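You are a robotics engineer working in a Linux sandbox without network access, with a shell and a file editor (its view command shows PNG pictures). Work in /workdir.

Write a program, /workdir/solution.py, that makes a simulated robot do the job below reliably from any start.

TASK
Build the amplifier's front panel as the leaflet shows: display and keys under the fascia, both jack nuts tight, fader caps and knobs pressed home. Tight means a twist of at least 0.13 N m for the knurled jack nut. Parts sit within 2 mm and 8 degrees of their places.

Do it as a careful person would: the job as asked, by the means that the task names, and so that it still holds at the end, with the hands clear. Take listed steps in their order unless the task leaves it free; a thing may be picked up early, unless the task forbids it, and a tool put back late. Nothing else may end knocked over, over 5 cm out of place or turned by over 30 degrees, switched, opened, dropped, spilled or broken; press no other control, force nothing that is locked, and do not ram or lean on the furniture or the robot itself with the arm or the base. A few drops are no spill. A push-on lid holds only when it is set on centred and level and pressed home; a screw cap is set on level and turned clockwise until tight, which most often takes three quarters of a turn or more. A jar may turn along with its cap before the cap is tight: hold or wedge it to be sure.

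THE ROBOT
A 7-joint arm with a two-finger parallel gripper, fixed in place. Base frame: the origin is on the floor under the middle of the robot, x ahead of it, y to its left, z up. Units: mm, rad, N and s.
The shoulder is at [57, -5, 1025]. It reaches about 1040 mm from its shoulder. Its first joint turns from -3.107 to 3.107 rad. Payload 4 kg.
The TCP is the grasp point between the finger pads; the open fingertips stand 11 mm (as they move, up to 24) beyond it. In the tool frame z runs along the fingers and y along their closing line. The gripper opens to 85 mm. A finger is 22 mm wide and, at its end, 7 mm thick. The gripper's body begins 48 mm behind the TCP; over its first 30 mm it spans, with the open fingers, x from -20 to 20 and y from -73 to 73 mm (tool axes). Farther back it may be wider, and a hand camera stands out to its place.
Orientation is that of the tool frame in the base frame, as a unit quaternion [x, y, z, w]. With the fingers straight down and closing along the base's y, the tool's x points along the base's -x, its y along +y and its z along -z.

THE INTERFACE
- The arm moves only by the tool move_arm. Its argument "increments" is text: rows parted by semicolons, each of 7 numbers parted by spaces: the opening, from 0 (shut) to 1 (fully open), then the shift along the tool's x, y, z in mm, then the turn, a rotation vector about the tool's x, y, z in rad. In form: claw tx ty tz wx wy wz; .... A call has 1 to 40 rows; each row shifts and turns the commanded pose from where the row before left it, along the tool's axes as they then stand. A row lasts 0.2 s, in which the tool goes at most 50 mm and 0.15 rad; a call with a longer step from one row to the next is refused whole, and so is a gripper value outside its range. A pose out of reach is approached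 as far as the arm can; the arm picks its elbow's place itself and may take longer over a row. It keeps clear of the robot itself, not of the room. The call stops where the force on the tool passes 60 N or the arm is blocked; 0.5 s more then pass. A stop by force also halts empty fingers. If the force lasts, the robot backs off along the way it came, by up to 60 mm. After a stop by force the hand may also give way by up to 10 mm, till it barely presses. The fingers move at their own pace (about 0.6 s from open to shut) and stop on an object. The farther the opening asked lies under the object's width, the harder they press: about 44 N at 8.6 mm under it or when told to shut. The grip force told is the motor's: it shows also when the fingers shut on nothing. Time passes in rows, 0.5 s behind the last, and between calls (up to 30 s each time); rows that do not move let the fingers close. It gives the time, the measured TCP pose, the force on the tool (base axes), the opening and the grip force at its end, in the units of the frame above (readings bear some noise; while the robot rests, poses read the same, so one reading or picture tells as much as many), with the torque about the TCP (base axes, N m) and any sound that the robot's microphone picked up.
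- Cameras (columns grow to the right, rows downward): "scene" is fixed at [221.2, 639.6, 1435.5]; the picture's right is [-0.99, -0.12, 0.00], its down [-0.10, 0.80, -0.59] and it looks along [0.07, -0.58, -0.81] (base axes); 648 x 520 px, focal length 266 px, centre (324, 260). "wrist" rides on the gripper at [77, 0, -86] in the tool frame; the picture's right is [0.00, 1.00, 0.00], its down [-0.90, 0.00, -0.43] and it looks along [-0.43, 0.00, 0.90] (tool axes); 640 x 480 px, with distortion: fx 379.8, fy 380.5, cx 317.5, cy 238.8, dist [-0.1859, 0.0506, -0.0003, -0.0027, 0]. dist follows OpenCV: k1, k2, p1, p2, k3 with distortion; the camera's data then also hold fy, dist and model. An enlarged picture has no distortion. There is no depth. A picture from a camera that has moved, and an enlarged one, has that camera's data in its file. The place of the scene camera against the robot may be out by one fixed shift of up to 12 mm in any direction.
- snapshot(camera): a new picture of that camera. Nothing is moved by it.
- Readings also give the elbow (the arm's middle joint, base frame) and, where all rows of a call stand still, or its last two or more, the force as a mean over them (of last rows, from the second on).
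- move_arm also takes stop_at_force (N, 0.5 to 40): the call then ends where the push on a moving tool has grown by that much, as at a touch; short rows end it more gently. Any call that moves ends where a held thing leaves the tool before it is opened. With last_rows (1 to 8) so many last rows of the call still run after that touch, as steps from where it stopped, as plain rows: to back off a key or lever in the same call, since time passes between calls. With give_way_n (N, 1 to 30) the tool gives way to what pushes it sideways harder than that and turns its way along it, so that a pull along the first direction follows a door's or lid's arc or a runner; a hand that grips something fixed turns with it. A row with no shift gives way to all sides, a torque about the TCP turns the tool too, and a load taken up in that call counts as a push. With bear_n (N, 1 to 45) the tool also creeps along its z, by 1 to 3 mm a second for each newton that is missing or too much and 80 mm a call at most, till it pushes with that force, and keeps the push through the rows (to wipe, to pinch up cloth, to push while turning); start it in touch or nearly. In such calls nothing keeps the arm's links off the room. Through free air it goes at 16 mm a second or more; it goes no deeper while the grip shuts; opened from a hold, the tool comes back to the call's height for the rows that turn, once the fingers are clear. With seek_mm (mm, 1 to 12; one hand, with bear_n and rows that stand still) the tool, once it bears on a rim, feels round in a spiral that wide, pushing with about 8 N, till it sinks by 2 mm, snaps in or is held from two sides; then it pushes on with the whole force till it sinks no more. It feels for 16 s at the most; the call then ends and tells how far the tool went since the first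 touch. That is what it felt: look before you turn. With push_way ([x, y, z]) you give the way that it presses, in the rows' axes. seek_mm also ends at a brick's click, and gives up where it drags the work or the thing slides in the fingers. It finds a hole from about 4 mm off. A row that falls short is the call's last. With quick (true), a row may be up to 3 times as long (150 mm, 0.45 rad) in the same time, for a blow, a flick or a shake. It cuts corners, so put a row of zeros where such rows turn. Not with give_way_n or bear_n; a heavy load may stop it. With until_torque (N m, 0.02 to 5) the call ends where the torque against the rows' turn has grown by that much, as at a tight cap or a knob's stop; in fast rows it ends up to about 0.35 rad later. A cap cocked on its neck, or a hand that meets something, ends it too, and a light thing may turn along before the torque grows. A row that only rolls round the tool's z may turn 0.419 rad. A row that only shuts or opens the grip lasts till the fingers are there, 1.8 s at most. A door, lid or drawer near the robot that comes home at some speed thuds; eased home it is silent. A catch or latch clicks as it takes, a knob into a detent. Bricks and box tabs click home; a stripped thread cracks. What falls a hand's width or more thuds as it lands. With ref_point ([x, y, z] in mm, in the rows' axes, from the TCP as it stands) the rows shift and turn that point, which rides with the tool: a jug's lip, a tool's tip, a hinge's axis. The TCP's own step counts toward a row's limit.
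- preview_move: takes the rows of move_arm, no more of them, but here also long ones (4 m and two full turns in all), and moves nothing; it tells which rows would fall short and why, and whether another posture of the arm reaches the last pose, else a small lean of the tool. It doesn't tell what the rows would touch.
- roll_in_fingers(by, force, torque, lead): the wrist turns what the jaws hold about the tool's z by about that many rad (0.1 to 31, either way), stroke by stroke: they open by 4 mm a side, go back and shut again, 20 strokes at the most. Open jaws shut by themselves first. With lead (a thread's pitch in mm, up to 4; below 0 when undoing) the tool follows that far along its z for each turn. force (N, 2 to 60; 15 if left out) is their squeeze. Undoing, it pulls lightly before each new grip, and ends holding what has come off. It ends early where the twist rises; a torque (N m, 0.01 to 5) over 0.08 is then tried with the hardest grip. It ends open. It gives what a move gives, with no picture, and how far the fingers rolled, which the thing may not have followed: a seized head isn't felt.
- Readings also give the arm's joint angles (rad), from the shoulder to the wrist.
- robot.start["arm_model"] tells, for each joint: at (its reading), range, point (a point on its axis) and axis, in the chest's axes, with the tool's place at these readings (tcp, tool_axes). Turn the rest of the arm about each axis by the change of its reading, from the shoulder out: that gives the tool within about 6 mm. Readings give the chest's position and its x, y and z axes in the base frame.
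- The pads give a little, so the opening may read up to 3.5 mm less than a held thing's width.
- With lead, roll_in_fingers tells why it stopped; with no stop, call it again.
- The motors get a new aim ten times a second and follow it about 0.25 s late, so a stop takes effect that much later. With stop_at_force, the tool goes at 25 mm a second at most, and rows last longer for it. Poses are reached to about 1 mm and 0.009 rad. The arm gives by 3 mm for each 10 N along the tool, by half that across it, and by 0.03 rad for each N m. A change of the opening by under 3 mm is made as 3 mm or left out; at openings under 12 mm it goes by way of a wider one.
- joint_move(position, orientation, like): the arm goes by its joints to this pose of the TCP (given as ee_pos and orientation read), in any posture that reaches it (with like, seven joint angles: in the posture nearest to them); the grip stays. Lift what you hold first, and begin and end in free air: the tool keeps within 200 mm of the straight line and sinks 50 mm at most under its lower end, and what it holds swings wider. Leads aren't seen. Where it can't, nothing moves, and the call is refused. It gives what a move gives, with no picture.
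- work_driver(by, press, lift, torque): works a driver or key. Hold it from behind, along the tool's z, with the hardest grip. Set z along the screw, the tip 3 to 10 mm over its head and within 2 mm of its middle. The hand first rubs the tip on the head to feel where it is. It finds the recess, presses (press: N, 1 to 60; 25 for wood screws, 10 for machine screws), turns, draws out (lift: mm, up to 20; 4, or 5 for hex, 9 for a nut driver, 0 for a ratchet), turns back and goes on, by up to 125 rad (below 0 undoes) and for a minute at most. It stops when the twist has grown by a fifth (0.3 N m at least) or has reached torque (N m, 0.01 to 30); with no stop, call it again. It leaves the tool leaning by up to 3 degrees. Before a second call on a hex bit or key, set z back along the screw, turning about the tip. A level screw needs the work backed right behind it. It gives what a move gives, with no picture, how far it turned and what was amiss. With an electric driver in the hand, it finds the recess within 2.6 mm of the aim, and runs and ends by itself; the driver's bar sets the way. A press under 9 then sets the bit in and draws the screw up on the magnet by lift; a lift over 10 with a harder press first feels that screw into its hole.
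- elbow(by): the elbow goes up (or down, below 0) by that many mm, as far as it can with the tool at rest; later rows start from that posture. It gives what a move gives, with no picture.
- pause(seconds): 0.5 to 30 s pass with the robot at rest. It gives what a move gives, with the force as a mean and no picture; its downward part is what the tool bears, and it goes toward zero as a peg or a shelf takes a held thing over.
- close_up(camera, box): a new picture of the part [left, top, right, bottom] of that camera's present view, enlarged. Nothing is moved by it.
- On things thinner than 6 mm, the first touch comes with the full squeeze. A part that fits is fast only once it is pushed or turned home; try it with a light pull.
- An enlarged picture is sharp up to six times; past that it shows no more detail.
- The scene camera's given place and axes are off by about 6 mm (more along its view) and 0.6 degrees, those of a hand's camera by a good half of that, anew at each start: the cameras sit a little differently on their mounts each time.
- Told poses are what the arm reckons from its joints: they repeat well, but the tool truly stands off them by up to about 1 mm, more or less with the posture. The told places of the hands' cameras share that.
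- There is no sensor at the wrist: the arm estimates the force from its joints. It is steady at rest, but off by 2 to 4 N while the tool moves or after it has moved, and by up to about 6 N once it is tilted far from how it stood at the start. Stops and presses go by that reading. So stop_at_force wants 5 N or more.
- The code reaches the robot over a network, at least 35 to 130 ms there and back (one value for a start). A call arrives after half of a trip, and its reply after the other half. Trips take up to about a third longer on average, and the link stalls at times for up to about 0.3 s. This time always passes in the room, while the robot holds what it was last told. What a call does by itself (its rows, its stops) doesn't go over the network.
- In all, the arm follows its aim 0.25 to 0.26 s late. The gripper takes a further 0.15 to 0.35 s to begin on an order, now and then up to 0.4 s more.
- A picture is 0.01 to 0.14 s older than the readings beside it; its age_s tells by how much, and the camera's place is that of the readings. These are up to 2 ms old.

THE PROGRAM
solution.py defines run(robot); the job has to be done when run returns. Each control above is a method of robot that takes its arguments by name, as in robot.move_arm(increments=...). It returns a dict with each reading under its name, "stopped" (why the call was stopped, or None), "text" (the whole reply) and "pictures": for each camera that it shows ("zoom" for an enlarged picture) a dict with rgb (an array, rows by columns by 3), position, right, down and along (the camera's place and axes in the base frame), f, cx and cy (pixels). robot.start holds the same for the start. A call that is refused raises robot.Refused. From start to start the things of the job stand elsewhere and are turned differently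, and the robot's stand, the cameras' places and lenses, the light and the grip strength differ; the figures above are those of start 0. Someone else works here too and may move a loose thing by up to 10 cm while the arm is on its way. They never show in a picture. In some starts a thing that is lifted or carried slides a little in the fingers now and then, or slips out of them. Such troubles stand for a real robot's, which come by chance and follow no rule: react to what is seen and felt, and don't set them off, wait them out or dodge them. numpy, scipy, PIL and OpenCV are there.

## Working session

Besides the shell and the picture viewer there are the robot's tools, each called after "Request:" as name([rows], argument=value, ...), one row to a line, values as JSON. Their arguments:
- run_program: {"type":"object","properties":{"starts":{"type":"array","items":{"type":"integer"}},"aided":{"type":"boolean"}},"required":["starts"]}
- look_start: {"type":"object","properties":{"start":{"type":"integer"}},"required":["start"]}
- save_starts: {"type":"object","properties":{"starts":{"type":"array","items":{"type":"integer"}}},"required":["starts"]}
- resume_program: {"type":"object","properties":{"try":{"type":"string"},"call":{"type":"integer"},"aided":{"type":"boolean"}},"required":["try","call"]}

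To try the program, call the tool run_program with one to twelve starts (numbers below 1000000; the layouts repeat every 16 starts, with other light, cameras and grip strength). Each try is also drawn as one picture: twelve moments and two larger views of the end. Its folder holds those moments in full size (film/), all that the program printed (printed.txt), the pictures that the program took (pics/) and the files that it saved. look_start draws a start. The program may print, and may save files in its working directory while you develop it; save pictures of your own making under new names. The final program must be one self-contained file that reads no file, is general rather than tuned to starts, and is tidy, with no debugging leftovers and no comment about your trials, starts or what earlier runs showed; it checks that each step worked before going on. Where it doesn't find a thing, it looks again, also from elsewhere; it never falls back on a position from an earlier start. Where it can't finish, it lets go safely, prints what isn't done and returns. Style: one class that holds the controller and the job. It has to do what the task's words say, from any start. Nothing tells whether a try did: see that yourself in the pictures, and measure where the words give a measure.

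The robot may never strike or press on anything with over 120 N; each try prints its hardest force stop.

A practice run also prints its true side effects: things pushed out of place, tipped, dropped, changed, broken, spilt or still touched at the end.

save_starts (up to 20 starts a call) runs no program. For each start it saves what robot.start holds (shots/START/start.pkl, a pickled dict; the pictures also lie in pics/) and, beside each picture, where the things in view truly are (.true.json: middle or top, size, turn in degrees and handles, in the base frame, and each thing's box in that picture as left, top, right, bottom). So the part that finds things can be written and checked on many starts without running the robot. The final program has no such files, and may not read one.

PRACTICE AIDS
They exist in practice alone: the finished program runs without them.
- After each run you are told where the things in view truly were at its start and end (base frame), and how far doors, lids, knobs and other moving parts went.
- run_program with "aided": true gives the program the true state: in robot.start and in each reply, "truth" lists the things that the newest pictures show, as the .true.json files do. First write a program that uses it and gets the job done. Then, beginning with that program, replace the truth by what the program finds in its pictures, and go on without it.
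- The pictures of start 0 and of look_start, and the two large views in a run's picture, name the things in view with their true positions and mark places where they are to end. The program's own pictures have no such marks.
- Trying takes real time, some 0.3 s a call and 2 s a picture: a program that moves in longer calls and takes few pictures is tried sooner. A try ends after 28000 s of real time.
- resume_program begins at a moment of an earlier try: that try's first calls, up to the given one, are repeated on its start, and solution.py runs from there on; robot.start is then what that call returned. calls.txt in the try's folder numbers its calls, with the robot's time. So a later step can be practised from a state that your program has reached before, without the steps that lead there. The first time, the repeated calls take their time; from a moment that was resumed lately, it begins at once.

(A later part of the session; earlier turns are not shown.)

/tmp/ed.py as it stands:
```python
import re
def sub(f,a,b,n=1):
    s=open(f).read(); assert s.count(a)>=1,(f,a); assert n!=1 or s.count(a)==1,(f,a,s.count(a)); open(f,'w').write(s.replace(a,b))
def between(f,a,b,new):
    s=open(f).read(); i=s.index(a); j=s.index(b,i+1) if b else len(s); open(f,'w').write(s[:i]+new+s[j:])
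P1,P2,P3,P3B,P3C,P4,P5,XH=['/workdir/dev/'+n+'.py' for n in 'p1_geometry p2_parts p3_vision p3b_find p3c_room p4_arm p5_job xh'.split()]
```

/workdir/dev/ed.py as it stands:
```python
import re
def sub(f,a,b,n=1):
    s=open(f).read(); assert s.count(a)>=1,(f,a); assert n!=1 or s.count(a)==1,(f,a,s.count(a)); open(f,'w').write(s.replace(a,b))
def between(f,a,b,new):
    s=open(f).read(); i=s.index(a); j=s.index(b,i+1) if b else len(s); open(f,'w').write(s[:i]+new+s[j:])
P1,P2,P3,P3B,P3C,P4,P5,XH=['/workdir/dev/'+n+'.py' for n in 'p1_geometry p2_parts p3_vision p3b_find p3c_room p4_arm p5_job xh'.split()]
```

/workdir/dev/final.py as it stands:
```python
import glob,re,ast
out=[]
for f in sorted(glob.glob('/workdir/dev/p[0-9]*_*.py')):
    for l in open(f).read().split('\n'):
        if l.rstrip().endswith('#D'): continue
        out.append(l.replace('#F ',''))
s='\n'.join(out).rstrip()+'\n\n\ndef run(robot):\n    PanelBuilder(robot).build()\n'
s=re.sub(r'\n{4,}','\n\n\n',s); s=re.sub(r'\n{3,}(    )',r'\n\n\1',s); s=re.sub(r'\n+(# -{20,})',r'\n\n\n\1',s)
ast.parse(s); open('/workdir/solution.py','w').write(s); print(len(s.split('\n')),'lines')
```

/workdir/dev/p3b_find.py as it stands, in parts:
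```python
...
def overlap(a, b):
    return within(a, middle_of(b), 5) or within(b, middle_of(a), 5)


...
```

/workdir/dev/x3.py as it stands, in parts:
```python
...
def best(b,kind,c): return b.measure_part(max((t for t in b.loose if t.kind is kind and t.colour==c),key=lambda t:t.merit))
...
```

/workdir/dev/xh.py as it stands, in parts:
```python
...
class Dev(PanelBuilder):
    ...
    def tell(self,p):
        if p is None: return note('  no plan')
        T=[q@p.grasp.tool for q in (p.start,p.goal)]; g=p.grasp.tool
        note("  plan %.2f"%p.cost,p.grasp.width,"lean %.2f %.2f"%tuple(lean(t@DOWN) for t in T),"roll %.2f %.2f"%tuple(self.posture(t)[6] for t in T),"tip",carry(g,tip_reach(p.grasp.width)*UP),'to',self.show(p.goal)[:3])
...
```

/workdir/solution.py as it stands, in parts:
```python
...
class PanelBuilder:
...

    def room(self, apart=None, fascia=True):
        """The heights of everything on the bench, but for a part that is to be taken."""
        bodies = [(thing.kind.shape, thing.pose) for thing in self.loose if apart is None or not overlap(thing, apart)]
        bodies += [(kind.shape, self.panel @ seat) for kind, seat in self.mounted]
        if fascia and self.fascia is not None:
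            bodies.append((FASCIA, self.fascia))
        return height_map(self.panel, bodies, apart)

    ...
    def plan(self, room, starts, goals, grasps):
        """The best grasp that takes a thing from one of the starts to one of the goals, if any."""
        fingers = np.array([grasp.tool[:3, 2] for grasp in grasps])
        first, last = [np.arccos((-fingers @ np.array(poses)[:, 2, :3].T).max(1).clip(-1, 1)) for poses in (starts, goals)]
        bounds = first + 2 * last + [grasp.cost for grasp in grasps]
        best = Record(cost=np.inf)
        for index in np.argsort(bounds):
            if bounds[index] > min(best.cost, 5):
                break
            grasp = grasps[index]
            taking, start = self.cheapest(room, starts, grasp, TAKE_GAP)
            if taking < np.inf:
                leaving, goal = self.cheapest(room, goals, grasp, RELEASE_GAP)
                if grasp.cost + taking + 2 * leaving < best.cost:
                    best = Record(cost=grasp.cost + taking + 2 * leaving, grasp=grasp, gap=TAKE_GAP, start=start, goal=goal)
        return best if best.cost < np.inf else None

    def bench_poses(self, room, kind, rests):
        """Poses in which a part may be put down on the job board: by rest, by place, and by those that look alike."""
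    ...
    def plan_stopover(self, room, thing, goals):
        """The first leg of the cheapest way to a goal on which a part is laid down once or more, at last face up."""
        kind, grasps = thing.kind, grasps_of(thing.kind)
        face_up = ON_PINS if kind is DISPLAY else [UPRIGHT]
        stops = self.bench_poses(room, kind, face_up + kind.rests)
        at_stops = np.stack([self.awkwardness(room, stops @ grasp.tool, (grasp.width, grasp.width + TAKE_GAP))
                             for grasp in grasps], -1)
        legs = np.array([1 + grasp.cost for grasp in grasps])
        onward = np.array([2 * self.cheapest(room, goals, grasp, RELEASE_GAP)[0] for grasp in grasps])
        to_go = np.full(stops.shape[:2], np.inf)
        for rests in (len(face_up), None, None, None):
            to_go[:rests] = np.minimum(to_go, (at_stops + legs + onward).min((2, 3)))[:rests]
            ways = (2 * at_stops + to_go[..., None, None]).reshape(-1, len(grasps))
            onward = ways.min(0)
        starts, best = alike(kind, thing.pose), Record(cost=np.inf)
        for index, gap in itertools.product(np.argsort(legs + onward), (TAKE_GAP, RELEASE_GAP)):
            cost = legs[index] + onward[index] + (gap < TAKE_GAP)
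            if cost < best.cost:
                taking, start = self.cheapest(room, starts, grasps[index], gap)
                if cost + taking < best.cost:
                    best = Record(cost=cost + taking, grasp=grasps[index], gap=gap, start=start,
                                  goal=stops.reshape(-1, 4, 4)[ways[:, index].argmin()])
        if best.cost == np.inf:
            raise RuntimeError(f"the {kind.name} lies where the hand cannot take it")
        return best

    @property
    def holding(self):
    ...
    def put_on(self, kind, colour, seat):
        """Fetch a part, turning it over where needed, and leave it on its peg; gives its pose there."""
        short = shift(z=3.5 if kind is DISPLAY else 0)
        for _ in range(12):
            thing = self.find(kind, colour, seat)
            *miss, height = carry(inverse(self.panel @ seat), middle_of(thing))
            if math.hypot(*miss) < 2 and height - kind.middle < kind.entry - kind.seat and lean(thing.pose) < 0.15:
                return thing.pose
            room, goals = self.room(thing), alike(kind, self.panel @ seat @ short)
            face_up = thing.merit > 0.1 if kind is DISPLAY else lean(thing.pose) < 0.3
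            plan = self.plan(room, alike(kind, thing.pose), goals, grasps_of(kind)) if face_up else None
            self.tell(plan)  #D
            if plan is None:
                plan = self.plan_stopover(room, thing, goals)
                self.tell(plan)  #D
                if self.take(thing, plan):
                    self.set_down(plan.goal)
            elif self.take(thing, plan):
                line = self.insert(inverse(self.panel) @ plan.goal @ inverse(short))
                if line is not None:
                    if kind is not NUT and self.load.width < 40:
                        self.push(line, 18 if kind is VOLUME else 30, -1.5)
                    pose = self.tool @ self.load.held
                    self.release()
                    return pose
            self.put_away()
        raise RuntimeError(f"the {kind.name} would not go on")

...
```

```bash
cd /workdir && sed -n 255,366p dev/p5_job.py
```

```text
        return False

    def take(self, thing, plan):
        """Take a part, if it still lies where it was seen."""
        grasp = plan.grasp
        self.claw = min(1.0, (grasp.width + plan.gap) / FULL_OPENING)
        self.travel(shift(z=32) @ plan.start @ grasp.tool)
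        view = self.look(middle_of(thing), 2 * max(thing.kind.size) + 20)
        found = refit(thing, view, 1.0)
        change = found.pose @ inverse(thing.pose)
        note("  take %.2f" % found.support, carry(change, middle_of(thing)) - middle_of(thing))  #D
        keep("take", view, kind=thing.kind.name, pose=found.pose)  #D
        if found.support < 0.4:
            self.failed_grips.append(plan.start @ grasp.tool)
            return False
        if not self.grip(change @ plan.start @ grasp.tool, grasp):
            return False
        self.loose = [other for other in self.loose if not overlap(thing, other)]
        self.load.kind, self.load.colour, self.fallen = thing.kind, thing.colour, False
        self.move(shift(z=25) @ self.aim, stride=12)
        return self.holding

    def bring(self, goal):
        """Carry the held part to a pose and see how it sits in the hand; true if it is still there."""
        kind = self.load.kind
        tool = goal @ inverse(self.load.held)
        if np.linalg.norm((tool - self.aim)[:2, 3]) < 10:
            self.move(tool)
        else:
            self.travel(tool)
        if self.holding:
            middle = carry(self.tool @ self.load.held, kind.middle * UP)
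            held = held_in(self.look(middle, max(kind.size) + 38, self.reading["width"]), kind, self.load.held)
            self.load.held = self.load.held if held is None else held
        return self.holding

    def push(self, line, limit, floor):
        """Lower the tool toward a pose, giving way sideways, until a snap, a force or a height over the pose."""
        trace = []  #D
        while True:
            force = np.array(self.reading["force"]) - self.unloaded
            miss = (line - self.tool)[:3, 3]
            trace.append("%.1f,%.1f,%.1f F%.0f,%.0f,%.0f" % (*-miss @ self.panel[:3, :3], *force @ self.panel[:3, :3]) + "!" * self.snapped)  #D
            astray = math.hypot(*miss[:2]) > 10 or (line - self.aim)[2, 3] > limit + 10
            if self.snapped or force[2] > limit or -miss[2] < floor or astray:
                break
            if force[2] < 5:
                step = shift(*0.6 * miss[:2], -2)
            else:
                step = shift(*(force - force.clip(-2, 2))[:2] / 3, -min(4, 1.5 + (limit - force[2]) / 2))
            if not self.follow(self.path(self.aim, step @ self.aim, 2)):
                break
        note("  push", " | ".join(trace))  #D
        return (self.tool - line)[2, 3]

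    def ease(self):
        """Take the push off what the hand rests on."""
        self.follow(self.path(self.aim, self.tool, 8))

    def release(self):
        self.ease()
        self.set_opening(self.reading["width"] + RELEASE_GAP)
        self.load = None
        self.move(shift(z=32) @ self.aim, stride=10)

    def hover(self, pose):
        """Come to rest at a pose, ready to push from there."""
        self.settle(pose)
        self.unloaded = np.array(self.reading["force"])
        self.snapped = False

    def set_down(self, goal):
        """Put the held part on the bench, at a pose."""
        load = self.load
        if self.bring(shift(z=25) @ goal):
            self.hover(shift(z=3) @ goal @ inverse(load.held))
        if self.holding:
            self.push(goal @ inverse(load.held), 4, -1.5)
            self.release()
            self.remember(load.kind, load.colour, goal)

    def remember(self, kind, colour, pose):
        if kind is DISPLAY:
            self.display = shift(*carry(pose, kind.middle * UP) - kind.middle * UP) @ turn(z=heading(pose))
        else:
            self.loose.append(Record(kind=kind, colour=colour, pose=pose, merit=1.0))

    def put_away(self):
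        """Put whatever the hand still holds on the bench, and mind if it has lost it."""
        if self.holding and not self.load.kind:
            self.move(shift(z=-100) @ self.aim, stride=4, stop_at_force=8)
            self.release()
        elif self.holding:
            room, load = self.room(), self.load
            goals = self.bench_poses(room, load.kind, [UPRIGHT] + load.kind.rests).reshape(-1, 4, 4)
            costs = self.awkwardness(room, goals @ inverse(load.held), (load.width, load.width + RELEASE_GAP))
            self.set_down(goals[costs.argmin()])
        self.fallen |= self.load is not None
        self.load = None

    # ------------------------------------------------------------ putting the parts on

    def insert(self, seat):
        """Lower the held part on to its peg, feeling round for it; gives the tool's pose with the part home."""
        kind = self.load.kind
        top, entry = kind.peg - kind.seat, kind.entry - kind.seat
        ring = [(1.2 * math.cos(angle), 1.2 * math.sin(angle)) for angle in np.arange(6) * PI / 3]
        for offsets, leeway in (([(0, 0)], 0), ([(0, 0)] + ring, 0), (np.multiply([(0, 0)] + ring, 1.9), 0.8)):
            if not self.bring(shift(z=top + 16) @ self.panel @ seat):
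                return None
            view = self.look(carry(self.panel @ seat, top * UP), 220, self.reading["width"])
            panel = self.panel_in(view, moved(kind.shape.hulls, view.tool @ self.load.held))
```

```bash
cd /workdir && cat dev/p3c_room.py && grep -n "def things_in" -A45 dev/p3b_find.py && grep -n "def overlap" -A8 dev/p*.py
```

```text
# ---------------------------------------------------------------- room for the hand

def block(xs, ys, zs, pitch):
    """Points on the outside of a box."""
    axes = [np.linspace(low, high, 1 + math.ceil(abs(high - low) / pitch)) for low, high in (xs, ys, zs)]
    points = np.array(list(itertools.product(*axes)))
    return points[(points[..., None] == (xs, ys, zs)).any((1, 2))]


@functools.lru_cache(None)
def hand_points(openings):
    """Points on the outside of the wrist, the gripper, its camera and the fingers at some openings, in the tool frame."""
    blocks = [block((-40, 40), (-48, 48), (-300, -70), 10), block((-57, -57), (-24, 24), (-300, -78), 10),
              block((40, 102), (-48, 48), (-125, -68), 10)]
    for opening, side in itertools.product(openings, (-1, 1)):
        tip, half = tip_reach(opening), opening / 2
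        blocks += [block((-8, 8), (side * half, side * (half + 6.5)), (tip, tip), 2.5),
                   block((-11, 11), (side * half, side * (half + 6.5)), (tip - 2.5, tip - 2.5), 2.5),
                   block((-8, 8), (side * (half + 7), side * (half + 11)), (tip - 6, tip - 6), 2.5),
                   block((-8, 8), (side * (half + 13), side * (half + 13)), (tip - 30, tip - 10), 3),
                   block((-15, 15), (side * (half + 5), side * (half + 19)), (tip - 33, tip - 33), 4),
                   block((-20, 20), (side * half, side * (half + 33)), (-70, tip - 43), 8)]
    return np.vstack(blocks)


def height_map(panel, bodies, part=None):
    """The heights over the panel frame, on a 1 mm grid, of the bench and of (shape, pose) bodies on it.

    The leaflet and the things at the sides may stand anywhere in their zones, except right by a part seen there.
    """
    room = Record(origin=np.array([-620, -520]), frame=inverse(panel))
    x, y = np.meshgrid(np.arange(1240) + room.origin[0], np.arange(840) + room.origin[1])
    zones = np.maximum(49 * (abs(x) > 420), 3 * (y - LEAFLET_FOOT) * (x > LEAFLET_LEFT))
    if part:
        part_x, part_y, _ = carry(room.frame, middle_of(part))
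        zones = np.clip(3 * (np.hypot(x - part_x, y - part_y) - max(part.kind.size) / 2 - 14), 0, zones)
    heights = np.where(y < BENCH_EDGE - 10, -200, BENCH_TOP + zones).astype(np.float32)
    bodies = [(JOB_BOARD, panel), (FOAM, panel), (BOARD, panel), *bodies]
    blocks = [carry(room.frame @ pose, corners) for shape, pose in bodies for corners in shape.corners]
    for corners in sorted(blocks, key=lambda corners: corners[:, 2].max()):
        outline = cv2.convexHull(np.rint(corners[:, :2] - room.origin).astype(np.int32))
        cv2.fillConvexPoly(heights, outline, float(corners[:, 2].max()))
    room.grown = {margin: cv2.dilate(heights, cv2.getStructuringElement(cv2.MORPH_ELLIPSE, (2 * margin + 1,) * 2))
                  for margin in (1, 3, 6)}
    return room


def crowding(room, poses, openings):
    """How close the hand comes to things at each of the poses; infinite where it would touch."""
    points = hand_points(openings)
    x, y, z = np.moveaxis((room.frame @ poses)[:, :3] @ np.c_[points, np.ones(len(points))].T, 1, 0)
    cells = np.ravel_multi_index([(value + 0.5 - start).astype(int) for value, start in zip((y, x), room.origin[::-1])],
                                 room.grown[1].shape, "clip")
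    gaps = [(z - heights.take(cells)).min(1) for heights in room.grown.values()]
    costs = 0.5 * (gaps[1] < 1.0) + 0.1 * (gaps[2] < 1.0) + 0.2 * np.maximum(0.0, 2.5 - gaps[0])
    return np.where(gaps[0] < 1.0, np.inf, costs)


def alike(kind, pose, step=PI / 12):
    """All the poses in which the part looks the same; those of a round one, a step apart."""
    return np.array([pose @ turn(z=angle) for angle in np.arange(0, 2 * PI - 0.01, kind.symmetry or step)])


def over_brim(tip):
    """How far the pads reach over a key cap's brim, with the fingertips at a pose in the cap's frame."""
    across, _, beyond = carry(inverse(tip), [(x, 0, 1.3) for x in span(8.6, 2.15)]).T
    return np.min([11 - abs(across), -beyond, 0.7 * (8.5 - abs(across) - beyond)], 0).max()


def grasps_of(kind):
    """The ways to take a part, as poses of the tool in the part's frame: by its sides, or a small one by its ends."""
    closings = [(kind.size[1], turn()), (kind.size[0], turn(z=PI / 2)), (kind.size[1], turn(z=PI)),
                (kind.size[0], turn(z=-PI / 2))][:max(1, round(kind.symmetry / (PI / 2)))]
    if kind is not DISPLAY:
        closings += [(kind.size[2], turn(x=side * PI / 2)) for side in (-1, 1)]
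    grasps = []
    for body, closing in closings:
        depths = (4, 2, 0, -7) if kind is VOLUME and lean(closing) else (4, 2, 0)
        for pitch, y in itertools.product(np.radians(range(-180, 180, 5)), span(5, 5) if body > 40 else [0]):
            axes = closing @ pointing_down(0, pitch)
            pinch = shift(0, y, kind.middle - (kind.pinch - kind.middle) * axes[2, 2]) @ axes
            for aside, depth in itertools.product(span(9, 3), depths):
                tip = pinch @ shift(aside, 0, depth)
                brim = over_brim(tip) if kind is KEY and not lean(closing) else -np.inf
                width = KEY_BRIM if brim > 0 else body
                cost = 0.02 * (4 - depth) ** 2 + 0.1 * (abs(aside) + abs(y)) + 0.005 * body + lean(closing) + (brim > 0)
                if not -1.5 < brim < 3:
                    grasps.append(Record(tool=tip @ shift(z=-tip_reach(width)), width=width, cost=cost))
    return grasps


def fascia_grasps():
    """The ways to take the fascia: by a post and the bar of a handle."""
    ways = itertools.product((-HANDLE_X, HANDLE_X), (-26, 26), (-PI / 2, PI / 2), span(0.7, 0.05))
    return [Record(tool=shift(x, y, 9) @ pointing_down(yaw, pitch) @ shift(z=-tip_reach(8)), width=8, cost=0.2 * (y * yaw < 0))
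            for x, y, yaw, pitch in ways]


def free_spots(room, radius):
    """The places on the job board that lie farthest from everything else."""
    bare = (np.abs(room.grown[1]) < 0.5).astype(np.uint8)
    bare[-room.origin[1] - 70:] = 0
    clearance = cv2.distanceTransform(bare, cv2.DIST_L2, 5)
    spots = []
    while len(spots) < 7 and clearance.max() > radius:
        row, column = np.unravel_index(clearance.argmax(), clearance.shape)
        spots.append(room.origin + (column, row))
        cv2.circle(clearance, (int(column), int(row)), 55, 0, -1)
    return spots
95:def things_in(view, plan, thorough):
96-    """The loose parts that a wide view shows whole; if thorough, also those that have toppled."""
97-    spots = odd_spots(plan)
98-    guesses, things = [], []
99-    for toppled in (False, True)[:1 + thorough]:
100-        for spot in spots:
101-            upright = plan.panel @ shift(*spot, ground_at(*spot))
102-            if any(thing.merit > 0.6 and within(thing, carry(upright, 6 * UP), 10) for thing in things):
103-                continue
104-            for kind in SMALL_KINDS:
105-                if appearance(kind, upright, plan).match < 0.02:
106-                    continue
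107-                for rest in kind.rests if toppled else [UPRIGHT]:
108-                    found = best_lying(kind, rest, spot, view, plan.panel)
109-                    looks = appearance(kind, found.pose, plan)
110-                    merit = found.score * looks.match * min(1.0, looks.fill / 0.7)
111-                    guesses.append(Record(kind=kind, colour=looks.colour, pose=found.pose, whole=looks.whole,
112-                                          merit=merit * (0.8 if toppled else 1)))
113-            things = []
114-            for guess in sorted(guesses, key=lambda g: -g.merit):
115-                if guess.merit > 0.25 and not any(overlap(guess, thing) for thing in things):
116-                    things.append(guess)
117-    return [thing for thing in things if thing.whole]
118-
119-
120-def refit(thing, view, slack=2.0):
121-    """The part's pose on the bench, measured again in a close view."""
122-    return fit(thing.kind.shape, thing.pose, [view], (slack, slack, 0.2, 0.01, 0.01, 0.05 * slack), (2, 1.5, 1, 0.7),
123-               frame=shift(*middle_of(thing)))
124-
125-
126-def right_way_up(kind, pose, views, guess):
127-    """The ends of a nut or the volume knob differ only by a bevelled mouth in the foot; if neither shows, go by a guess."""
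128-    def plainness(way):
129-        bodies = [(fit(kind.shape, way, [view], (0.5, 0.5, 0.5, 0, 0, 0), (0.7, 0.5)).pose, view)
130-                  for view in views if squareness(way, view) > least_squareness]
131-        return (sum(0.15 - fit(mouth, body, [view], (slack, slack, 0, 0, 0, 0), (0.5, 0.5)).support for body, view in bodies)
132-                + 0.01 * way[:3, 2] @ guess[:3, 2])
133-
134-    if kind is not NUT and kind is not VOLUME:
135-        return pose
136-    diameter, slack, least_squareness = (12.0, 0.1, 0.7) if kind is NUT else (7.8, 0.5, 0.25)
137-    mouth = mark(disc(0, 0, diameter, 24), kind.size[2], 0)
138-    return max(pose, pose @ shift(z=kind.size[2]) @ turn(*ON_HEAD), key=plainness)
139-
140-
dev/p3b_find.py:187:def overlap(a, b):
dev/p3b_find.py-188-    return within(a, middle_of(b), 5) or within(b, middle_of(a), 5)
dev/p3b_find.py-189-
dev/p3b_find.py-190-
dev/p3b_find.py-191-def mosaic(views, panel, xs, ys, z):
dev/p3b_find.py-192-    """The bench from above, each place from the nearest view, scaled to the board's blue in it."""
dev/p3b_find.py-193-    points = plan_grid(panel, xs, ys, z)
dev/p3b_find.py-194-    colours, nearest = np.zeros(points.shape), np.full(points.shape[:2], np.inf)
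dev/p3b_find.py-195-    for view in views:
```

```bash
cd /workdir && mkdir -p bak/v5 && cp dev/p*_*.py bak/v5/ && grep -n "plan_stopover\|self.room(" dev/p*_*.py dev/xh.py dev/xf.py dev/xa.py && python - <<'E'
exec(open('/workdir/dev/ed.py').read())
sub(P5,'''    def room(self, apart=None, fascia=True):
        """The heights of everything on the bench, but for a part that is to be taken."""
        bodies = [(thing.kind.shape, thing.pose) for thing in self.loose if apart is None or not overlap(thing, apart)]
''','''    def room(self, apart=None, fascia=True, least_merit=0.0):
        """The heights of everything on the bench, but for a part that is to be taken and for doubtful sightings."""
        bodies = [(thing.kind.shape, thing.pose) for thing in self.loose
                  if thing.merit >= least_merit and (apart is None or not overlap(thing, apart))]
''')
sub(P5,'''        if best.cost == np.inf:
            raise RuntimeError(f"the {kind.name} lies where the hand cannot take it")
        return best

    @property''','''        return best if best.cost < np.inf else None

    @property''')
sub(P5,'''        """The first leg of the cheapest way to a goal on which a part is laid down once or more, at last face up."""''',
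'''        """The first leg of the cheapest way to a goal, if any, on which a part is laid down, the last time face up."""''')
sub(P5,'''                plan = self.plan_stopover(room, thing, goals)
                self.tell(plan)  #D
''','''                plan = (self.plan_stopover(room, thing, goals)
                        or self.plan_stopover(self.room(thing, least_merit=0.45), thing, goals))
                self.tell(plan)  #D
                if plan is None:
                    raise RuntimeError(f"the {kind.name} lies where the hand cannot take it")
''')
E
grep -n "merit" dev/p3b_find.py; python dev/final.py; cp solution.py dev/final_v2.py
```

```text
dev/p5_job.py:210:    def plan_stopover(self, room, thing, goals):
dev/p5_job.py:348:            room, load = self.room(), self.load
dev/p5_job.py:384:        line = poses[self.awkwardness(self.room(), shift(z=3) @ poses, (0,)).argmin()]
dev/p5_job.py:419:            room, goals = self.room(thing), alike(kind, self.panel @ seat @ short)
dev/p5_job.py:424:                plan = self.plan_stopover(room, thing, goals)
dev/p5_job.py:459:        room, best = self.room(), Record(merit=0.0)
dev/p5_job.py:549:        room = self.room(fascia=False)
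102:            if any(thing.merit > 0.6 and within(thing, carry(upright, 6 * UP), 10) for thing in things):
110:                    merit = found.score * looks.match * min(1.0, looks.fill / 0.7)
112:                                          merit=merit * (0.8 if toppled else 1)))
114:            for guess in sorted(guesses, key=lambda g: -g.merit):
115:                if guess.merit > 0.25 and not any(overlap(guess, thing) for thing in things):
144:    best = Record(merit=0.0)
152:                merit = found.support * min(1.0, looks.match / 0.6) * (0.92 if toppled else 1)
154:                if merit > best.merit:
156:                    best = Record(kind=kind, colour=looks.colour, pose=pose, merit=merit)
157:        if best.merit > 0.7:
159:    return best if best.merit > 0.5 else None
318:    merits = []
324:            merits.append(2 * printed[:, xs < -8].mean() - printed[:, xs > 8].mean())
325:    return np.mean(merits or [0.0])
1867 lines
```

```bash
cd /workdir && cat dev/p4_arm.py
```

```text
# ---------------------------------------------------------------- the arm

FULL_OPENING = 85.0
UPPER_ARM, FOREARM, HAND = 420.8, 314.4, 309.5
NEAR_REACH, FAR_REACH = 272.0, 716.0
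CLEAR_HEIGHT = 125.0
TAKE_GAP, RELEASE_GAP = 11, 5
NUT_OPENING, NUT_GRIP = 24, tip_reach(18) - 3.5
TIGHT_TWIST, TWIST_DOUBT = 0.13, 0.09
HARDEST_PRESS = 45.0
DOWN = rigid(np.diag([-1.0, 1.0, -1.0]))


def pointing_down(yaw, pitch=0.0):
    """The tool's axes when its camera looks toward yaw; pitch swings the fingers toward the camera."""
    return turn(z=yaw) @ DOWN @ turn(y=pitch)


def righted(pose):
    """The tool's pose, leaning by 0.3 rad at most."""
    axis = unit(np.cross(UP, pose[:3, 2]))
    return rigid((turn(*axis * max(0.0, lean(pose @ DOWN) - 0.3)) @ pose)[:3, :3], pose[:3, 3])


def increments(poses, claws):
    rows = [(claw, *six_of(inverse(a) @ b)) for claw, a, b in zip(claws, poses, poses[1:])]
    return "; ".join(" ".join(f"{value:.5f}" for value in row) for row in rows)


class PanelBuilder:
    """Controls the robot and does the job."""

    def __init__(self, robot):
        self.robot = robot
        self.reading = robot.start
        self.aim = self.tool
        self.claw = min(1.0, robot.start["width"] / FULL_OPENING)
        joints = robot.start["arm_model"]["point"]
        self.shoulder = np.array([*joints[0][:2], joints[1][2]]) + robot.start["chest position"]
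        self.lens = view_of(robot.start["pictures"]["wrist"])
        self.mounts = [inverse(self.tool) @ self.lens.told]
        self.mount_error = np.eye(4)
        self.panel = self.fascia = self.display = self.load = None
        self.covered = self.snapped = self.fallen = False
        self.unloaded = np.zeros(3)
        self.loose, self.mounted, self.earlier, self.failed_grips = [], [], [], []

    # ------------------------------------------------------------ moving

    @property
    def tool(self):
        return rigid(Rotation.from_quat(self.reading["orientation"]).as_matrix(), self.reading["ee_pos"])

    def wrist_of(self, pose):
        return pose[..., :3, 3] - HAND * pose[..., :3, 2] - self.shoulder

    def posture(self, pose):
        """The joint angles at one pose or several, with the elbow straight over the line from shoulder to wrist."""
        x, y, z = wrist = self.wrist_of(pose).T
        distance, bearing = np.linalg.norm(wrist, axis=0), np.arctan2(y, x)
        elbow = np.arccos(np.clip((distance ** 2 - UPPER_ARM ** 2 - FOREARM ** 2) / (2 * UPPER_ARM * FOREARM), -1, 1))
        upper = np.arccos(z / distance) - np.arctan2(FOREARM * np.sin(elbow), UPPER_ARM + FOREARM * np.cos(elbow))
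        hand = Rotation.from_euler("zy", -np.transpose([bearing, upper + elbow])).as_matrix() @ pose[..., :3, :3]
        return [bearing, upper, 0.0, elbow, -np.arctan2(hand[..., 1, 2], hand[..., 0, 2]), lean(hand),
                np.arctan2(hand[..., 2, 1], hand[..., 2, 0])]

    def overreach(self, pose):
        """1 if the wrist would lie too far out or be bent too much, -1 if too close in or too little, else 0."""
        distance = np.linalg.norm(self.wrist_of(pose), axis=-1)
        twist, bend = self.posture(pose)[4:6]
        return np.select([distance > FAR_REACH, distance < NEAR_REACH, bend > 1.95, np.sin(bend) * np.cos(twist) < 0.12],
                         [1, -1, 1, -1])

    def leaned_into_reach(self, pose, pivot):
        axis = unit(np.cross(pivot - self.shoulder, UP))
        swing = shift(*pivot) @ turn(*(axis * 0.01 * self.overreach(pose))) @ shift(*-pivot)
        for _ in range(70):
            if not self.overreach(pose):
                break
            pose = swing @ pose
        return pose

    def strain(self, pose):
        """How awkward one pose or several are for the arm; infinite beyond its limits."""
        elbow, _, bend, roll = self.posture(pose)[3:]
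        slant = lean(pose @ DOWN)
        near_limits = np.maximum([0.6 - elbow, 2 * (bend - 1.75), 4 * (abs(roll) - 2.6), 2 * (slant - 0.95)], 0).sum(0)
        beyond = (slant > 1.2) | (self.overreach(pose) != 0) | (abs(roll) > 2.94)
        return np.where(beyond, np.inf, slant + 0.04 * roll ** 2 + near_limits)

    def conclude(self, reading, aim):
        """Take note of how a move has ended; true if nothing stopped it."""
        self.reading = dict(reading)
        if reading["stopped"] and self.load:
            # Fingers that have lost their part take a moment to shut.
            self.reading["width"] = self.robot.pause(seconds=1.0)["width"]
        for sound in re.findall(r"\b(snap|pop)\b", reading["text"]):
            self.snapped = sound == "snap"
        self.aim = self.tool if reading["stopped"] else aim
        return not reading["stopped"]

    def take_posture(self, pose):
        """Go to a pose by the joints; true if the robot can."""
        try:
            self.conclude(self.robot.joint_move(position=pose[:3, 3].tolist(), like=self.posture(pose),
                                                orientation=Rotation.from_matrix(pose[:3, :3]).as_quat().tolist()), pose)
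        except self.robot.Refused:
            return False
        return True

    def yaw_between(self, start, end):
        """The turn about the upright from one pose to another, the way round that the last joint allows."""
        first, last = self.posture(start), self.posture(end)
        rough = last[6] - first[6] + wrap(last[0] - first[0])
        return rough + six_of(end @ inverse(turn(z=rough) @ start))[5]

    def path(self, start, end, stride=30.0, swing=0.12):
        """Poses from start to end, along which both the tool and the wrist go straight."""
        yaw = self.yaw_between(start, end)
        tilt = unit(np.cross(start[:3, 2], end[:3, 2])) * lean(inverse(start) @ end)
        roll = wrap(heading(inverse(turn(*tilt) @ start) @ end) + yaw) - yaw
        way = end[:3, 3] - start[:3, 3]
        count = max(1, math.ceil(max(np.linalg.norm(way) / stride, math.hypot(*tilt, roll) / swing)))
        return [rigid((turn(*tilt * t) @ start @ turn(z=roll * t))[:3, :3], start[:3, 3] + way * t)
                for t in np.arange(1, count) / count] + [end]

    def follow(self, poses, claws=None, **options):
        """Run the arm's aim through the poses; true if nothing stopped it."""
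        claws = claws or [self.claw] * len(poses)
        self.claw = claws[-1]
        for first in range(0, len(poses), 40):
            rows = [self.aim] + poses[first:first + 40]
            if not self.conclude(self.robot.move_arm(increments=increments(rows, claws[first:]), **options), rows[-1]):
                return False
        return True

    def arrived(self):
        """Whether the tool, in free air, has got to its aim; the aim takes up what it lags by."""
        lag = six_of(inverse(self.aim) @ self.tool)
        astray = np.linalg.norm(lag[:3]) > 4 or np.linalg.norm(lag[3:]) > 0.04
        note("  astray", lag * S, self.reading["joint angles"]) if astray else None  #D
        self.aim = self.aim @ motion(lag * (1 if astray else 0.7))
        return not astray

    def move(self, *stations, stride=30.0, swing=0.12, **options):
        """Move through free air; true if the arm got there."""
        poses = [self.aim]
        for station in stations:
            poses += self.path(poses[-1], station, stride, swing)
        return self.follow(poses[1:], **options) and self.arrived()

    def settle(self, pose):
        """Move gently to a pose and correct what the arm misses it by; true if nothing was in the way."""
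        for _ in range(4):
            if not self.move(pose, stride=5, stop_at_force=20):
                return False
            if np.linalg.norm((self.tool - pose)[:3, 3] * [1, 1, 0.4]) < 0.45:
                break
        return True

    def way_over(self, goal, height):
        """Stations from here to a goal, at least so high over the job board between them."""
        level = max(self.aim[2, 3], goal[2, 3], self.panel[2, 3] + height)
        stations = [shift(z=level - pose[2, 3]) @ righted(pose) for pose in (self.aim, goal)] + [goal]
        return [self.leaned_into_reach(pose, pose[:3, 3]) for pose in stations]

    def travel(self, goal):
        """Go to a pose over everything on the bench; where the arm's posture has drifted, take it anew."""
        arrived = self.move(*self.way_over(goal, CLEAR_HEIGHT))
        drift = np.subtract(self.reading["joint angles"], self.posture(self.tool))
        if not self.reading["stopped"] and (not arrived or np.abs(drift[4:]).max() > 0.7):
            note("  posture", drift)  #D
            for station in (goal, self.overview):
                lifted, over, _ = self.way_over(station, 190)
                self.move(lifted)
                if self.take_posture(over):
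                    break
            self.move(*self.way_over(goal, 190))

    def set_opening(self, opening):
        self.claw = float(np.clip(opening / FULL_OPENING, 0, 1))
        self.follow([self.aim])

    # ------------------------------------------------------------ looking

    @property
    def mount(self):
        """The hand camera's pose on the tool, as the robot tells it."""
        return self.mounts[0] @ motion(np.mean([six_of(inverse(self.mounts[0]) @ m) for m in self.mounts], 0))

    def look(self, point=None, width=None, opening=0.0):
        """A picture of the hand camera: all of it, or so many mm round a point."""
        if point is None:
            picture = self.robot.snapshot(camera="wrist")["pictures"]["wrist"]
        else:
            seen = carry(inverse(self.tool @ self.mount @ self.mount_error), point)
            size = np.array(self.lens.rgb.shape[1::-1])
            half = size / 2 * min(1.0, self.lens.focal[0] * width / max(seen[2], 1.0) / size[0])
            middle = np.clip(pixels(self.lens, seen), half, size - half)
            box = [int(value) for value in (*(middle - half), *(middle + half))]
            picture = self.robot.close_up(camera="wrist", box=box)["pictures"]["zoom"]
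        view = view_of(picture)
        self.mounts.append(inverse(self.tool) @ view.told)
        view.panel, view.opening = self.panel, max(opening, self.reading["width"])
        view.tool = view.told @ inverse(self.mount)
        view.camera = view.told @ self.mount_error
        view.hand = moved(finger_hulls(view.opening, 0.0 if opening else 2.0), view.tool)
        return view

    def viewpoint(self, target, distance, yaw=-PI / 2, pitch=0.0, roll=0.0, rise=0.18):
        """A tool pose that shows a point, so far above the picture's middle; yaw is in the panel frame."""
        pose = rigid(self.panel[:3, :3]) @ pointing_down(yaw, pitch) @ turn(x=roll)
        pose[:3, 3] = target - carry(pose @ self.mount, unit(np.array([0, -rise, 1])) * distance)
        return self.leaned_into_reach(pose, target)

    @property
    def overview(self):
        return self.viewpoint(carry(self.panel, (0, -20, 0)), 330)

    def find_panel(self):
        """Find the control board, first roughly and then by its edges."""
        views = [view_of(self.robot.start["pictures"]["scene"])]
        for x, distance in ((0, 400), (0, 460), (-120, 420), (120, 420), (0, 360)):
            self.panel = rough_panel(views)
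            self.take_posture(self.viewpoint(carry(self.panel, (x, -60, 0)), distance, pitch=0.15))
            views.append(self.look())
            found = board_in(views[-1], board_in(views[-1], self.panel, 54).pose, 12)
            note("panel", round(found.support, 2), six_of(inverse(self.panel) @ found.pose) * S)  #D
            if found.support > 0.62:
                self.panel = found.pose
                return
        self.panel = None
        raise RuntimeError("the control board was not found")

    def calibrate(self):
        """Measure how the hand camera truly sits, and the panel frame, from views of the control board."""
        views, boards = [], []
        for distance in (190, 230):
            for x, yaw, pitch, roll in ((0, -PI, 0, 0), (0, -PI / 2, 0, 0.35), (0, -PI / 2, -0.4, 0),
                                        (0, -PI / 2, 0.3, 0), (0, -PI / 2, 0, -0.35), (0, 0, 0, 0),
                                        (-130, -PI / 2, 0, 0), (130, -PI / 2, 0, 0)):
                self.move(self.viewpoint(carry(self.panel, (x, 0, 30)), distance, yaw, pitch, roll))
                view = self.look()
                board = board_in(view, self.panel, 18)
                note("cal %.2f" % board.support, end=" ")  #D
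                if board.support > 0.68:
                    views.append(view)
                    boards.append(board)
            if len(views) >= 6:
                self.panel, self.mount_error = hand_eye(views, boards, self.panel)
                note(six_of(self.panel) * [1, 1, 1, 1e3, 1e3, 57.3], six_of(self.mount_error) * S)  #D
                return
        raise RuntimeError("the control board could not be measured")
```

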